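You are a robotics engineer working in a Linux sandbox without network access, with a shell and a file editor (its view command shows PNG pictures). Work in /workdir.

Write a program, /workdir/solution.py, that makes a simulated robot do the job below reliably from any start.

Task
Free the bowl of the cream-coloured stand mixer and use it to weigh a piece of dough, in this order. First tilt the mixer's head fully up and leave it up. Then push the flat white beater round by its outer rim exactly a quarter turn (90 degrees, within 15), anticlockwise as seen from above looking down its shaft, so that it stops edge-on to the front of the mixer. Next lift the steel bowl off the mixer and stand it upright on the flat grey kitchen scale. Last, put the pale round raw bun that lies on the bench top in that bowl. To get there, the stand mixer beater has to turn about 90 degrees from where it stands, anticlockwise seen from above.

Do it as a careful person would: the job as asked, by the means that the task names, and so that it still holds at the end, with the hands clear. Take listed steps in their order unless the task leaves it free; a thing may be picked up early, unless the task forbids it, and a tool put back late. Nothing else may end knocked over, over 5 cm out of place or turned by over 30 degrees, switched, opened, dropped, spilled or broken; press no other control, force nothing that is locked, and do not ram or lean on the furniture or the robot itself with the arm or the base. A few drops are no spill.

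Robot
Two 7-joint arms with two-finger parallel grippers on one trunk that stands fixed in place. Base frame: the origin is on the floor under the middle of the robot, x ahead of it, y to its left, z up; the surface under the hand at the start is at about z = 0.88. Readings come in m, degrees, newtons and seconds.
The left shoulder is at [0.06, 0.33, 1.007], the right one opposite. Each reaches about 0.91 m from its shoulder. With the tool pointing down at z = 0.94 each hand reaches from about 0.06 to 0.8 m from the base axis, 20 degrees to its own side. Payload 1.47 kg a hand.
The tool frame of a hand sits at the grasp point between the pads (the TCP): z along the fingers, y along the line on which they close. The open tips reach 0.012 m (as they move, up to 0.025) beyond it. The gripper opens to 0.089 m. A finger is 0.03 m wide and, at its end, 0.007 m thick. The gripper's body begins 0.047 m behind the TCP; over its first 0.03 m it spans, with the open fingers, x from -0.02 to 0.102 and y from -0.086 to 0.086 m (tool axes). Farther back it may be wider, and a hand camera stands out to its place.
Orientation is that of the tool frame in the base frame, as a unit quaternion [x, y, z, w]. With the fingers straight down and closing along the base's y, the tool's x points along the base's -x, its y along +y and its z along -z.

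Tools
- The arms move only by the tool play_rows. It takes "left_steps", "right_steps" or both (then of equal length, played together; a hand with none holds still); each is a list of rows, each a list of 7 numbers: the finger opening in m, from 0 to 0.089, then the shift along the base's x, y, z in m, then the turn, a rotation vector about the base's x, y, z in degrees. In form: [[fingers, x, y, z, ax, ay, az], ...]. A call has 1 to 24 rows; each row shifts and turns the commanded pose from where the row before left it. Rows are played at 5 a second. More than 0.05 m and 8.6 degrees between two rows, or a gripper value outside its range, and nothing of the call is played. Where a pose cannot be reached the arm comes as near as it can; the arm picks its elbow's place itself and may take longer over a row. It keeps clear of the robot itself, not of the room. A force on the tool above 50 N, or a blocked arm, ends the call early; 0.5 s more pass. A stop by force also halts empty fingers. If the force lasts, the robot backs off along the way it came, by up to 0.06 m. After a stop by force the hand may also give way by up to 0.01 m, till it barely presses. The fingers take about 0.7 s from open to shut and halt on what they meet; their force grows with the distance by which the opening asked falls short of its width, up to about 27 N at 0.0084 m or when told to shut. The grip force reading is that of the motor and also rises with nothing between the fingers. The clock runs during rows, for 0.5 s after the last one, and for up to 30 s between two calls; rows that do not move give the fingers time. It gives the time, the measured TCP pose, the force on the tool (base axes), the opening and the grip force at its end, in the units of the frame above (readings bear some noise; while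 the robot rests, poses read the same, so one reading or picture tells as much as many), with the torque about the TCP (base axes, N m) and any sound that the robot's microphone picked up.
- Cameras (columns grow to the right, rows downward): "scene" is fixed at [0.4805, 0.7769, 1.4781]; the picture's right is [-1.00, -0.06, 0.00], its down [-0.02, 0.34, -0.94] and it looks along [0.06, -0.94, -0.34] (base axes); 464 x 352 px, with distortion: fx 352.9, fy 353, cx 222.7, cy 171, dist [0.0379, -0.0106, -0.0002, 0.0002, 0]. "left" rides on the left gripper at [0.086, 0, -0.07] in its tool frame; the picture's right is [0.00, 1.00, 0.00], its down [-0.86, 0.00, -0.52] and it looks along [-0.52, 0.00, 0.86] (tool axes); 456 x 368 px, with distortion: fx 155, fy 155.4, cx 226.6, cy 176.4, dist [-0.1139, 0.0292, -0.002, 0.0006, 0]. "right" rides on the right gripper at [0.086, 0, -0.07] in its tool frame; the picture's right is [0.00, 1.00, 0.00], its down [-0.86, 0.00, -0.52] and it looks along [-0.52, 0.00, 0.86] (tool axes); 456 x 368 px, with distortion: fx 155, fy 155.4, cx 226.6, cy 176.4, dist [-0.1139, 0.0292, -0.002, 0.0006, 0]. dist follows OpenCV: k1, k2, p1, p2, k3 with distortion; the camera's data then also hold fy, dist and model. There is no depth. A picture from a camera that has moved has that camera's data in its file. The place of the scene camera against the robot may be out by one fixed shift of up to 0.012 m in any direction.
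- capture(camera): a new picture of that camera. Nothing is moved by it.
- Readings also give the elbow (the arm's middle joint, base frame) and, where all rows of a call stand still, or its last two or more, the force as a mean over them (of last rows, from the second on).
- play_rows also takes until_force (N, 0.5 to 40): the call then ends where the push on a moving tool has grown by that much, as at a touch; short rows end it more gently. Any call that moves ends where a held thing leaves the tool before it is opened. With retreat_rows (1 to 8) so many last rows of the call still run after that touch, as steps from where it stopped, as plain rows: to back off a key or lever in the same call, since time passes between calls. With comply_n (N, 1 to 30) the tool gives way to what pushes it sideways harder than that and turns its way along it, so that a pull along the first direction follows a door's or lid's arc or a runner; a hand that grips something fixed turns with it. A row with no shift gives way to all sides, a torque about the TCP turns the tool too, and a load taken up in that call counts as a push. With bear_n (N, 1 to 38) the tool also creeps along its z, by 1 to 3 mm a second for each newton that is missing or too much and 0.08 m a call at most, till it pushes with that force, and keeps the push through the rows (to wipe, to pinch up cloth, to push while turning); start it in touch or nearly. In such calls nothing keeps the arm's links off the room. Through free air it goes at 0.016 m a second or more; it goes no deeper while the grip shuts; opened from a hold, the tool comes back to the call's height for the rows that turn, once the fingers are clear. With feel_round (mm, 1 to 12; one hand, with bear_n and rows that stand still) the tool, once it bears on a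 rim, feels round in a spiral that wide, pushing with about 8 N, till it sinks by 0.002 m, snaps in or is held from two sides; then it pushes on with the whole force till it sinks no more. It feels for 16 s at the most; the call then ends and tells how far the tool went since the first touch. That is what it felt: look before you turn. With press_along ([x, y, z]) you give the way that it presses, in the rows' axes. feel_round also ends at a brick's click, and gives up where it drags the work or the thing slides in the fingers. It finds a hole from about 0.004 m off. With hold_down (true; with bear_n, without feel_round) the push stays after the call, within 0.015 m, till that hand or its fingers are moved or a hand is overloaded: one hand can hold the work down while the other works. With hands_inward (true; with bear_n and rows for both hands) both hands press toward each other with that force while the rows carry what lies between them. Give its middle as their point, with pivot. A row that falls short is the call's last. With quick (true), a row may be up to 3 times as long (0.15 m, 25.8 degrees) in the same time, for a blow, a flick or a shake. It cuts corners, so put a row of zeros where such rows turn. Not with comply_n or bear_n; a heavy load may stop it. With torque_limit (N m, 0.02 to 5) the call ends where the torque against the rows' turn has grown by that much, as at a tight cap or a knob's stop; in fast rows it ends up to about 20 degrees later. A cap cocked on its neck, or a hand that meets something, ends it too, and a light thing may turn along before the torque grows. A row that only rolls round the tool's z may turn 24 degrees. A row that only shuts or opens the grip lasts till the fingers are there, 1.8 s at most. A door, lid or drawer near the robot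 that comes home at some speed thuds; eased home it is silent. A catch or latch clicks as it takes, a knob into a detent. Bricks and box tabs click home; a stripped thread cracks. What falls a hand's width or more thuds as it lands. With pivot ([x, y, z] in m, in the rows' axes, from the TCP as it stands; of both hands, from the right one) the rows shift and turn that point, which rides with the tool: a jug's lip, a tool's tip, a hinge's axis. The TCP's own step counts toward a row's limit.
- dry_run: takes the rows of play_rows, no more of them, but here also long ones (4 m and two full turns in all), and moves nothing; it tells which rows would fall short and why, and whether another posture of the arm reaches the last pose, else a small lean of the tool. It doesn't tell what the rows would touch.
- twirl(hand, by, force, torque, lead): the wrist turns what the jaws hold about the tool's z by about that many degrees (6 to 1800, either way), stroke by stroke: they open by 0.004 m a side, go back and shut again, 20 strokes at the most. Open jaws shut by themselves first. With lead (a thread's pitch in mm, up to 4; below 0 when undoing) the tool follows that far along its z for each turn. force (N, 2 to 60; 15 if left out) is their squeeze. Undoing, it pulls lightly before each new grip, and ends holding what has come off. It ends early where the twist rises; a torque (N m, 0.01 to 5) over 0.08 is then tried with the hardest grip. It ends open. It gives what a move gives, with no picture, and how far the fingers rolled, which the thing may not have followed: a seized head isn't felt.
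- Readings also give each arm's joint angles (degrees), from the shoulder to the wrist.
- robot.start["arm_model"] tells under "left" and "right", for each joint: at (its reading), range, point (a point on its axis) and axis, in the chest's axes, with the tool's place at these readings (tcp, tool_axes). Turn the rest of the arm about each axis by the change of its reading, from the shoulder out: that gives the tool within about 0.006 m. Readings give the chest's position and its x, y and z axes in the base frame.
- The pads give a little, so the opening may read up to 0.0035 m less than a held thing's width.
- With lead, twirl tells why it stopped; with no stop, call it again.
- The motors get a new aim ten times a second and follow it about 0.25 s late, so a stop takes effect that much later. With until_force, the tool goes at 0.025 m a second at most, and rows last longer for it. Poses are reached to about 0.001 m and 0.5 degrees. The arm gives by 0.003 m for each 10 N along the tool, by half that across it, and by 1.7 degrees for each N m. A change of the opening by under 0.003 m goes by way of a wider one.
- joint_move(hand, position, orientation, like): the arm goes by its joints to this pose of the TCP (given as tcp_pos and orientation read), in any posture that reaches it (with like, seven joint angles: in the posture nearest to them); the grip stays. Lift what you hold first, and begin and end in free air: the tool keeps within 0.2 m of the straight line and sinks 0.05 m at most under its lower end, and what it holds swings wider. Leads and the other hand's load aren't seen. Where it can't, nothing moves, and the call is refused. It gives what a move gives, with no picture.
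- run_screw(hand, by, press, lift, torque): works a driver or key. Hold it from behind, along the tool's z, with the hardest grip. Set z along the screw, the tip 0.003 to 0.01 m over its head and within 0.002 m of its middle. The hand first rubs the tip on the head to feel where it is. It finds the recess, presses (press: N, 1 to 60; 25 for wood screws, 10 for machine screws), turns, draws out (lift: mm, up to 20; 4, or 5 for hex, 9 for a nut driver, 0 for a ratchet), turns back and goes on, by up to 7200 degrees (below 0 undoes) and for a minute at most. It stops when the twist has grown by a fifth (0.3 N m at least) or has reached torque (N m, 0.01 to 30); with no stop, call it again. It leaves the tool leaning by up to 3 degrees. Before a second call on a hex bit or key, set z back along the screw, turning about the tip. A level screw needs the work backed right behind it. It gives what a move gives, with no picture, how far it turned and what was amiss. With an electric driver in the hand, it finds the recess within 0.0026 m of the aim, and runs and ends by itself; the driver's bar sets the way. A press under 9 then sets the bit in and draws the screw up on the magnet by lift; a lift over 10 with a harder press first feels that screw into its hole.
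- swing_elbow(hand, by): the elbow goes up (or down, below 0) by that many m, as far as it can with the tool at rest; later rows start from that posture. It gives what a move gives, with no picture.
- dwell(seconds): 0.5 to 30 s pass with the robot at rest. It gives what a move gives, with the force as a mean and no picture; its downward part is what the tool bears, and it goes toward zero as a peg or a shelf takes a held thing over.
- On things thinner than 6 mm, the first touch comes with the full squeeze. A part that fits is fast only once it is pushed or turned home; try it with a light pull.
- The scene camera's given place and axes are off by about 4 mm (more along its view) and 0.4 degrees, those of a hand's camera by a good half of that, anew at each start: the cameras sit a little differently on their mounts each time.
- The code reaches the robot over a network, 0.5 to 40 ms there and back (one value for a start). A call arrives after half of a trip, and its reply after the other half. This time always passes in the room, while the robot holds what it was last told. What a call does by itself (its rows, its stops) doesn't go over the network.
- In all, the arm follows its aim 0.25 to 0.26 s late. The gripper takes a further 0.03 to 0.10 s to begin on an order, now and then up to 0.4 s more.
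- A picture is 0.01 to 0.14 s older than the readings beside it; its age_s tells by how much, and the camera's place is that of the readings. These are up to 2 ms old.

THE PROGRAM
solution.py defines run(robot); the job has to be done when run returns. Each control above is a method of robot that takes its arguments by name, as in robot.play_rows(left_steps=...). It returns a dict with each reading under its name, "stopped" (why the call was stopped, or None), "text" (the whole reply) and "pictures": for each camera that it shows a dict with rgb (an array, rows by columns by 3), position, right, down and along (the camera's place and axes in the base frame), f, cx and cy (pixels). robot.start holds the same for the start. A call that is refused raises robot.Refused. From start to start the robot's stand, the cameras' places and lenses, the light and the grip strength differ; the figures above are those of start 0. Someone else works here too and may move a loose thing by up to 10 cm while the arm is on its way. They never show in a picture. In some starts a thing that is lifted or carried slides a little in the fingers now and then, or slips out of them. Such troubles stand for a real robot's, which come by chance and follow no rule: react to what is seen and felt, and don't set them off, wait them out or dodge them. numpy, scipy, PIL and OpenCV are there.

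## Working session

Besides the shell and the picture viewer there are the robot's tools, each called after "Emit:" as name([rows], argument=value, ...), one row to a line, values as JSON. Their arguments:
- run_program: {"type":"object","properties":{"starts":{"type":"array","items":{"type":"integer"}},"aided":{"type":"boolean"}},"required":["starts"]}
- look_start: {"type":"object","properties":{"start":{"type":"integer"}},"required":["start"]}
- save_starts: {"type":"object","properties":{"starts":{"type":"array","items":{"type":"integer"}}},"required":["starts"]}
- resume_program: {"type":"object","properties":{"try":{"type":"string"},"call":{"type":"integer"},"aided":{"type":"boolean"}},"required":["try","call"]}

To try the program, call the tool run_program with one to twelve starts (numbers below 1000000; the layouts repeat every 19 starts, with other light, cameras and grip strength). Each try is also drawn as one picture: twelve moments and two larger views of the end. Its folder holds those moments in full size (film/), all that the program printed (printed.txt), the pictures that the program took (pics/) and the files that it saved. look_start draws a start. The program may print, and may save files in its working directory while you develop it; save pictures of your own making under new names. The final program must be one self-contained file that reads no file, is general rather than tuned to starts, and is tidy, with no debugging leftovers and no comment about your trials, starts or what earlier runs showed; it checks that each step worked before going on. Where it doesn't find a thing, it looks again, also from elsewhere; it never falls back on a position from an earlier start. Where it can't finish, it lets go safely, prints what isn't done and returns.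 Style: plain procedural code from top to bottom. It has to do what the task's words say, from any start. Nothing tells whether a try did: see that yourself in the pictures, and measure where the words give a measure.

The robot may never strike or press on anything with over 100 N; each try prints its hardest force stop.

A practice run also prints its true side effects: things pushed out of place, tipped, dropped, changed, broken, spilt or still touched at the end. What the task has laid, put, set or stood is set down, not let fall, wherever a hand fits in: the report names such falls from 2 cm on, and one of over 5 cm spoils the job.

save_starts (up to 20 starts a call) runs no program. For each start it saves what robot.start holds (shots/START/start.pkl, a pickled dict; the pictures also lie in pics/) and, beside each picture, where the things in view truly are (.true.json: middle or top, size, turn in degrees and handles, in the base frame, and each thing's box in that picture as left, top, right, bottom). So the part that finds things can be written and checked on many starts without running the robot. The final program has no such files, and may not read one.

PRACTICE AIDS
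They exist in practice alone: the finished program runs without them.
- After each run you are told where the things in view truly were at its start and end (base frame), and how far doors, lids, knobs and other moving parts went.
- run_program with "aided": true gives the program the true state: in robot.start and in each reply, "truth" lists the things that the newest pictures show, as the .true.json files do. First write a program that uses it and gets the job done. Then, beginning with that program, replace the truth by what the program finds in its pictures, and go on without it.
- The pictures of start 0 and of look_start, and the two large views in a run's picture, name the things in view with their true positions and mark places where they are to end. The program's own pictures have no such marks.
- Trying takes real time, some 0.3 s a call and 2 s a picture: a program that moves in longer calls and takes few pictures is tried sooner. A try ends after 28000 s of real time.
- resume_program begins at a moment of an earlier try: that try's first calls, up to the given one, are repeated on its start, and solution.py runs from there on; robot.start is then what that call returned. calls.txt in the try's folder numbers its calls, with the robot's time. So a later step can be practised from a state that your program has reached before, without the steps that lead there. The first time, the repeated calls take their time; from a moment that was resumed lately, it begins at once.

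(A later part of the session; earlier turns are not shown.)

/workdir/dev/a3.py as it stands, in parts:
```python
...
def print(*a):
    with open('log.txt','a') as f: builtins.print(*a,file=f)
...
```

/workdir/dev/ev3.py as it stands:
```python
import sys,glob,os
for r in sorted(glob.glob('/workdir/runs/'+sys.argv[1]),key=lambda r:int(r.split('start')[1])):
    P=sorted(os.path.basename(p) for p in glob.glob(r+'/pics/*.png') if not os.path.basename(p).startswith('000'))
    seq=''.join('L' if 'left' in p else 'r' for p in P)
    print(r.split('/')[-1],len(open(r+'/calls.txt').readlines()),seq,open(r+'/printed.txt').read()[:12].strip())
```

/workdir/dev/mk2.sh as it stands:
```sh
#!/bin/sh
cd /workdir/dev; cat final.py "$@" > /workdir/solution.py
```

```bash
cd /workdir; python dev/ev3.py '035_*'; python - <<'E'
for s in (2003,2005,2006):
    L=[l.split() for l in open(f'runs/035_start{s}/calls.txt')]
    o=[];p=float(L[48][1])
    for l in L[49:]:
        t=float(l[1]);k={'play_rows':'p','capture':'C','dwell':'d','dry_run':'y'}.get(l[3],l[3])
        o.append(f'{l[0]}:p{t-p:.1f}' if k=='p' and t-p>1.45 else k);p=t
    print(s,' '.join(o),'\n')
E
```

```text
035_start2001 142 LLLLLLLLLrLLrrrLLrrrrr Done: the he
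035_start2002 141 LLLLLLLLLrLLrrrLLrrrrr Done: the he
035_start2003 159 LLLLLLLLLrLLrLLrrrLLrrrrr Done: the he
035_start2004 140 LLLLLLLLLrLLrrrLLrrrrr Done: the he
035_start2005 175 LLLLLLLLLrLLrLLrrrLLrrrrr Done: the he
035_start2006 167 LLLLLLLLLrLLrrLLrrrLLrrrrr Done: the he
035_start2007 140 LLLLLLLLLrLLrrrLLrrrrr Done: the he
035_start2008 140 LLLLLLLLLrLLrrrrLLrrrrr Done: the he
035_start2009 142 LLLLLLLLLrLLrrrLLrrrrr Done: the he
035_start2010 132 LLLLLLLLLrLLrrrLLrrrrr Done: the he
035_start2011 138 LLLLLLLLLrLLrrrLLrrrrr Done: the he
035_start2012 144 LLLLLLLLLrLLrrrLLrrrrr Done: the he
2003 C 51:p3.5 52:p3.5 53:p5.3 p p 56:p1.7 p C p C 61:p3.9 joint_move 63:p1.7 C 65:p2.8 C 67:p1.5 C 69:p2.1 70:p3.3 71:p1.7 p p p d 76:p4.3 d 78:p1.7 p p p p d 84:p3.5 d 86:p4.3 d p d 90:p2.1 91:p1.7 p C 94:p1.8 C p C 98:p1.9 99:p3.3 100:p1.7 p p p d p d 107:p4.3 d p C 111:p4.5 d p C d 116:p1.7 d p d p d 122:p2.6 123:p1.7 p C 126:p1.7 C p C 130:p2.9 p C y 134:p5.3 135:p2.5 136:p5.7 C 138:p2.2 C 140:p2.4 141:p1.7 p d d d 146:p2.2 147:p2.3 C d d d y 153:p1.5 154:p8.0 155:p1.7 156:p3.3 157:p1.5 C 159:p2.5 

2005 p 51:p2.4 p 53:p2.1 C p C 57:p4.1 58:p3.5 59:p5.4 p p 62:p1.7 p C p C 67:p4.9 joint_move 69:p1.7 C 71:p3.0 C 73:p1.5 C 75:p2.4 76:p3.2 77:p1.8 p p p d 82:p3.2 d d 85:p1.7 86:p1.8 p C 89:p2.0 C 91:p1.5 C 93:p2.7 94:p3.3 95:p1.7 p p 98:p1.9 p d 101:p5.1 d 103:p1.9 d 105:p1.6 d 107:p4.3 d p C 111:p4.6 d p C d p d p d p d p d p d p d p d p d p d p d p d 138:p2.6 139:p1.9 p C 142:p1.8 C p C 146:p3.2 p C y 150:p5.3 151:p3.8 152:p5.6 C 154:p2.3 C 156:p2.4 157:p1.7 p d d d 162:p2.1 163:p2.3 C d d d y 169:p1.5 170:p7.9 171:p1.5 172:p3.3 173:p1.6 C 175:p2.4 

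2006 p d p 53:p2.8 p 55:p2.2 C p C 59:p3.8 60:p3.5 61:p5.4 p p 64:p1.8 p C p C 69:p3.8 joint_move 71:p1.8 C 73:p2.7 C 75:p1.5 C 77:p2.2 78:p3.3 79:p1.7 p p p d 84:p4.3 d 86:p4.2 d 88:p1.6 d 90:p4.4 d p C 94:p2.3 d p d p d p d 102:p2.1 103:p2.0 p C 106:p1.8 C p C 110:p2.2 111:p3.4 112:p1.7 p p p d p C 119:p3.7 d p C d 124:p1.6 d p d p d 130:p2.8 131:p1.7 p C 134:p1.7 C p C 138:p3.2 p C y 142:p5.3 143:p2.5 144:p5.7 C 146:p2.3 C 148:p2.4 149:p1.7 p d d d 154:p2.1 155:p2.4 C d d d y 161:p1.5 162:p7.9 163:p1.7 164:p3.3 165:p1.6 C 167:p2.4 
```

View /workdir/runs/035_start2005/film.png

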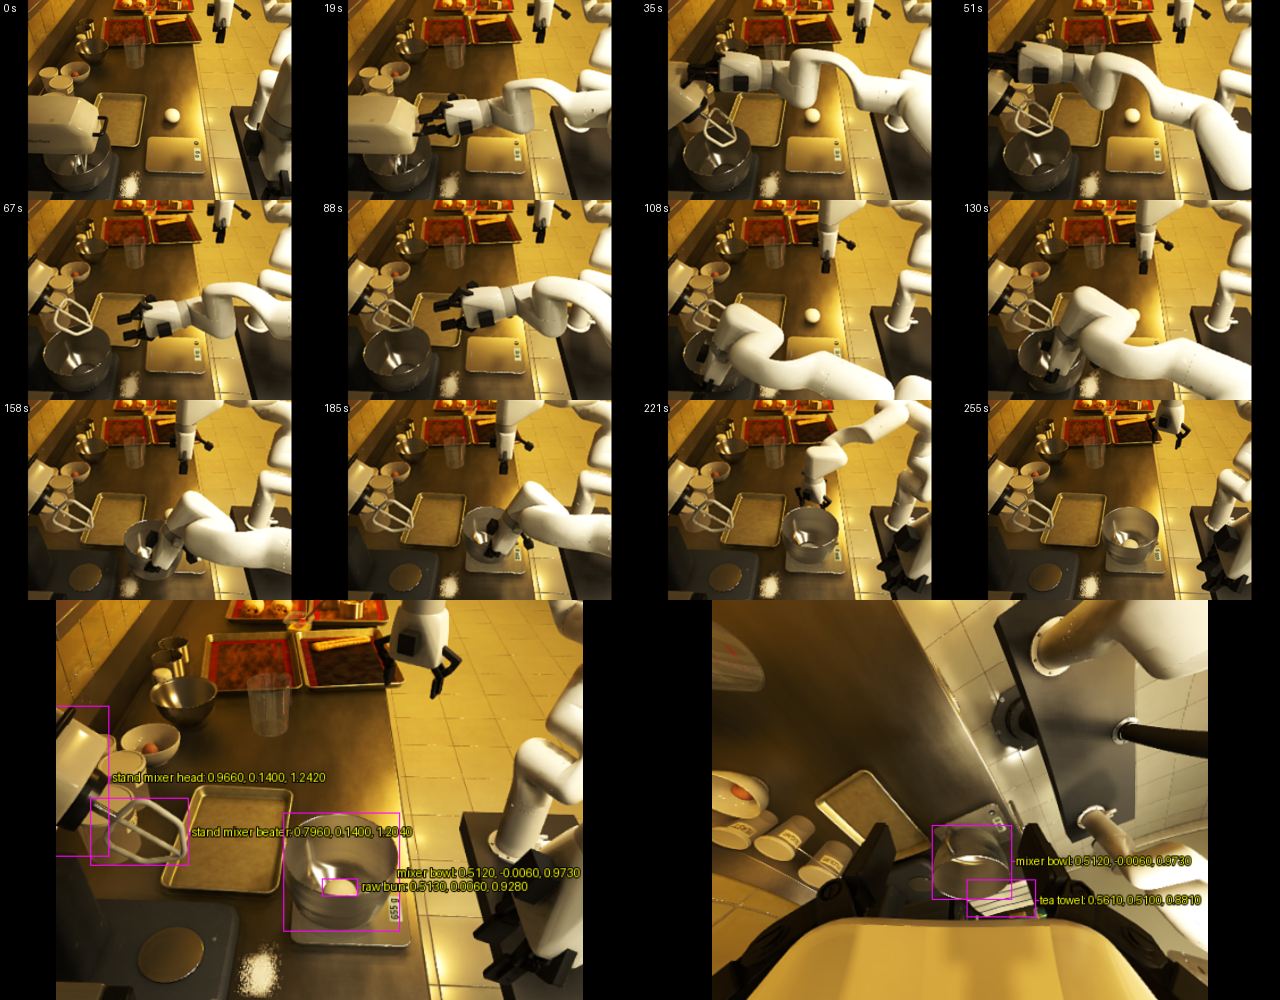

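```bash
cd /workdir; cat > solution.py <<'E'
def run(robot):
    s = robot.start
    print(s['stopped'], {k: s[k] for k in ('time', 'left_tcp_pos', 'left_ft_force', 'left_opening', 'left_gripper_force')})
E
```

```text
(no output)
```

Emit:
resume_program(try="runs/035_start2003", call=78, aided=true)

```text
start 2003: the program ran to its end; ended at 118 s after 0 calls; force stops 0; side effects: mixer bowl is still touched; picture: runs/036_start2003/film.png
truly, at the start (base frame, m): stand mixer head middle [0.831, 0.19, 1.166], turned to -0.0 degrees (shut 0.0, open 50.0); stand mixer beater middle [0.75, 0.19, 1.011], turned to 0.0 degrees (shut 0.0, open 180.0); mixer bowl middle [0.75, 0.172, 0.996], turned -90.0 degrees; kitchen scale pan top [0.458, 0.06, 0.898], turned -90.0 degrees; raw bun middle [0.45, -0.15, 0.904]; microwave power dial middle [0.695, 0.442, 1.074], turned to 180.0 degrees (shut 0.0, open 180.0); kitchen scale middle [0.44, 0.06, 0.889], turned -90.0 degrees
truly, at the end (base frame, m): stand mixer head middle [0.916, 0.19, 1.242], turned to 49.9 degrees (shut 0.0, open 50.0); stand mixer beater middle [0.746, 0.19, 1.204], turned to 94.2 degrees (shut 0.0, open 180.0); mixer bowl middle [0.643, 0.176, 1.003], turned -88.0 degrees; kitchen scale pan top [0.458, 0.06, 0.898], turned -90.0 degrees; raw bun middle [0.45, -0.15, 0.904]; mixer bowl top [0.643, 0.196, 0.934], turned -88.0 degrees; microwave power dial middle [0.695, 0.442, 1.074], turned to 180.0 degrees (shut 0.0, open 180.0); microwave timer dial middle [0.695, 0.442, 0.977], turned to 0.0 degrees (shut 0.0, open 300.0); stand mixer middle [0.82, 0.19, 0.992], turned -90.0 degrees; kitchen scale middle [0.44, 0.06, 0.889], turned -90.0 degrees; tea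 towel middle [0.511, 0.56, 0.881], its own corners [[0.327, 0.699, 0.881], [0.325, 0.436, 0.881], [0.687, 0.427, 0.881], [0.69, 0.69, 0.881]], 100% lying open; kitchen scale tare button middle [0.354, 0.005, 0.899], slid to -0.0 (shut 0.0, open 0.002); small baking tray middle [0.695, -0.13, 0.893], turned -92.0 degrees; microwave door middle [0.723, 0.671, 1.021], turned to 0.0 degrees (shut 0.0, open 100.0); top steel cabinet drawer middle [0.564, -0.355, 0.745], slid to 0.0 (shut 0.0, open 0.475)
truly, parts that move: stand mixer head turns from 0 (shut) to 50 (open) degrees: -0 at the start, -0 to 50 on the way, 49.9 at the end; stand mixer beater turns from 0 (shut) to 180 (open) degrees: 0 at the start, 0 to 94.2 on the way, 94.2 at the end; microwave power dial turns from 0 (shut) to 180 (open) degrees: 180 at the start, 180 to 180 on the way, 180 at the end; microwave timer dial turns from 0 (shut) to 300 (open) degrees: 0 at the start, 0 to 0 on the way, 0 at the end; kitchen scale tare button slides from 0 (shut) to 2 (open) mm: -0 at the start, -0 to -0 on the way, -0 at the end; microwave door turns from 0 (shut) to 100 (open) degrees: 0 at the start, 0 to 0 on the way, 0 at the end; top steel cabinet drawer slides from 0 (shut) to 475 (open) mm: 0 at the start, 0 to 0 on the way, 0 at the end
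stopped in row 3 (left hand): the force on the tool changed by as much as was asked; the commanded pose now lies on the row's line, as far along as the tool got {'time': 117.7, 'left_tcp_pos': [0.6398, 0.2889, 1.0635], 'left_ft_force': [-0.4, 0.2, -5.4], 'left_opening': 0.0074, 'left_gripper_force': 27.8}
```

Emit:
resume_program(try="runs/035_start2005", call=82, aided=true)

```text
start 2005: the program ran to its end; ended at 117 s after 0 calls; force stops 0; side effects: mixer bowl is still touched; picture: runs/037_start2005/film.png
truly, at the start (base frame, m): stand mixer head middle [0.881, 0.14, 1.166], turned to -0.0 degrees (shut 0.0, open 50.0); stand mixer beater middle [0.8, 0.14, 1.011], turned to 0.0 degrees (shut 0.0, open 180.0); mixer bowl middle [0.8, 0.122, 0.996], turned -90.0 degrees; kitchen scale pan top [0.508, 0.01, 0.898], turned -90.0 degrees; raw bun middle [0.5, -0.2, 0.904]; kitchen scale tare button middle [0.404, -0.045, 0.899], slid to -0.0 (shut 0.0, open 0.002)
truly, at the end (base frame, m): stand mixer head middle [0.966, 0.14, 1.242], turned to 49.9 degrees (shut 0.0, open 50.0); stand mixer beater middle [0.796, 0.14, 1.204], turned to 90.4 degrees (shut 0.0, open 180.0); mixer bowl middle [0.732, 0.128, 0.994], turned -103.0 degrees; kitchen scale pan top [0.508, 0.01, 0.898], turned -90.0 degrees; raw bun middle [0.5, -0.2, 0.904]; mixer bowl top [0.746, 0.149, 0.927], turned -103.0 degrees; microwave power dial middle [0.745, 0.392, 1.074], turned to 180.0 degrees (shut 0.0, open 180.0); microwave timer dial middle [0.745, 0.392, 0.977], turned to 0.0 degrees (shut 0.0, open 300.0); stand mixer middle [0.87, 0.14, 0.992], turned -90.0 degrees; kitchen scale tare button middle [0.404, -0.045, 0.899], slid to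 -0.0 (shut 0.0, open 0.002); kitchen scale middle [0.49, 0.01, 0.889], turned -90.0 degrees; tea towel middle [0.561, 0.51, 0.881], its own corners [[0.377, 0.649, 0.881], [0.375, 0.386, 0.881], [0.737, 0.377, 0.881], [0.74, 0.64, 0.881]], 100% lying open; small baking tray middle [0.745, -0.18, 0.893], turned -92.0 degrees; microwave door middle [0.773, 0.621, 1.021], turned to 0.0 degrees (shut 0.0, open 100.0); stand mixer cord middle [1.104, 0.008, 0.936]
truly, parts that move: stand mixer head turns from 0 (shut) to 50 (open) degrees: -0 at the start, -0 to 50 on the way, 49.9 at the end; stand mixer beater turns from 0 (shut) to 180 (open) degrees: 0 at the start, 0 to 90.4 on the way, 90.4 at the end; kitchen scale tare button slides from 0 (shut) to 2 (open) mm: -0 at the start, -0 to -0 on the way, -0 at the end; microwave power dial turns from 0 (shut) to 180 (open) degrees: 180 at the start, 180 to 180 on the way, 180 at the end; microwave timer dial turns from 0 (shut) to 300 (open) degrees: 0 at the start, 0 to 0 on the way, 0 at the end; microwave door turns from 0 (shut) to 100 (open) degrees: 0 at the start, 0 to 0 on the way, 0 at the end
stopped in row 6 (left hand): the force on the tool changed by as much as was asked; the commanded pose now lies on the row's line, as far along as the tool got {'time': 117.4, 'left_tcp_pos': [0.743, 0.2339, 1.0643], 'left_ft_force': [-0.2, 0.7, 0.8], 'left_opening': 0.0155, 'left_gripper_force': 0.1}
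```

Emit:
resume_program(try="runs/035_start2006", call=94, aided=true)

```text
start 2006: the program ran to its end; ended at 136 s after 0 calls; force stops 0; side effects: mixer bowl is still touched; picture: runs/038_start2006/film.png
truly, at the start (base frame, m): stand mixer head middle [0.831, 0.19, 1.166], turned to -0.0 degrees (shut 0.0, open 50.0); stand mixer beater middle [0.75, 0.19, 1.011], turned to 0.0 degrees (shut 0.0, open 180.0); mixer bowl middle [0.75, 0.172, 0.996], turned -90.0 degrees; kitchen scale pan top [0.458, 0.06, 0.898], turned -90.0 degrees; raw bun middle [0.45, -0.15, 0.904]; microwave power dial middle [0.695, 0.442, 1.074], turned to 180.0 degrees (shut 0.0, open 180.0); kitchen scale middle [0.44, 0.06, 0.889], turned -90.0 degrees
truly, at the end (base frame, m): stand mixer head middle [0.916, 0.19, 1.242], turned to 49.9 degrees (shut 0.0, open 50.0); stand mixer beater middle [0.746, 0.19, 1.204], turned to 92.7 degrees (shut 0.0, open 180.0); mixer bowl middle [0.505, 0.087, 0.977], turned -86.0 degrees; kitchen scale pan top [0.458, 0.06, 0.898], turned -90.0 degrees; raw bun middle [0.45, -0.15, 0.904]; mixer bowl top [0.505, 0.107, 0.908], turned -86.0 degrees; kitchen scale middle [0.44, 0.06, 0.889], turned -90.0 degrees; kitchen scale tare button middle [0.354, 0.005, 0.899], slid to -0.0 (shut 0.0, open 0.002); microwave power dial middle [0.695, 0.442, 1.074], turned to 180.0 degrees (shut 0.0, open 180.0); microwave timer dial middle [0.695, 0.442, 0.977], turned to 0.0 degrees (shut 0.0, open 300.0); stand mixer middle [0.82, 0.19, 0.992], turned -90.0 degrees; small baking tray middle [0.695, -0.13, 0.893], turned -92.0 degrees; tea towel middle [0.511, 0.56, 0.881], its own corners [[0.327, 0.699, 0.881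], [0.325, 0.436, 0.881], [0.687, 0.427, 0.881], [0.69, 0.69, 0.881]], 100% lying open
truly, parts that move: stand mixer head turns from 0 (shut) to 50 (open) degrees: -0 at the start, -0 to 50 on the way, 49.9 at the end; stand mixer beater turns from 0 (shut) to 180 (open) degrees: 0 at the start, 0 to 92.7 on the way, 92.7 at the end; microwave power dial turns from 0 (shut) to 180 (open) degrees: 180 at the start, 180 to 180 on the way, 180 at the end; microwave timer dial turns from 0 (shut) to 300 (open) degrees: 0 at the start, 0 to 0 on the way, 0 at the end; kitchen scale tare button slides from 0 (shut) to 2 (open) mm: -0 at the start, -0 to -0 on the way, -0 at the end; microwave door turns from 0 (shut) to 100 (open) degrees: 0 at the start, 0 to 0 on the way, 0 at the end; top steel cabinet drawer slides from 0 (shut) to 475 (open) mm: 0 at the start, 0 to 0 on the way, 0 at the end
stopped in row 4 (left hand): the force on the tool changed by as much as was asked; the commanded pose now lies on the row's line, as far along as the tool got {'time': 136.1, 'left_tcp_pos': [0.4998, 0.1995, 1.0417], 'left_ft_force': [-0.1, 0.3, -5.7], 'left_opening': 0.0064, 'left_gripper_force': 27.6}
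```

```bash
cd /workdir/dev; sh mk2.sh; cmp ../solution.py ../runs/035_start2001/solution.py && echo "solution.py is the tested file"; grep -c "" ../solution.py; grep -n "open(\|truth\|pickle\|print(" ../solution.py
```

```text
solution.py is the tested file
769
763:        print('Done: the head is up, the beater is edge-on, and the bun lies in the bowl on the scale.')
765:        print(f'Stopped: {trouble}. Not done: {"; ".join(to_do)}.')
769:            print(f'The hands could not be drawn fully clear: {trouble}.')
```

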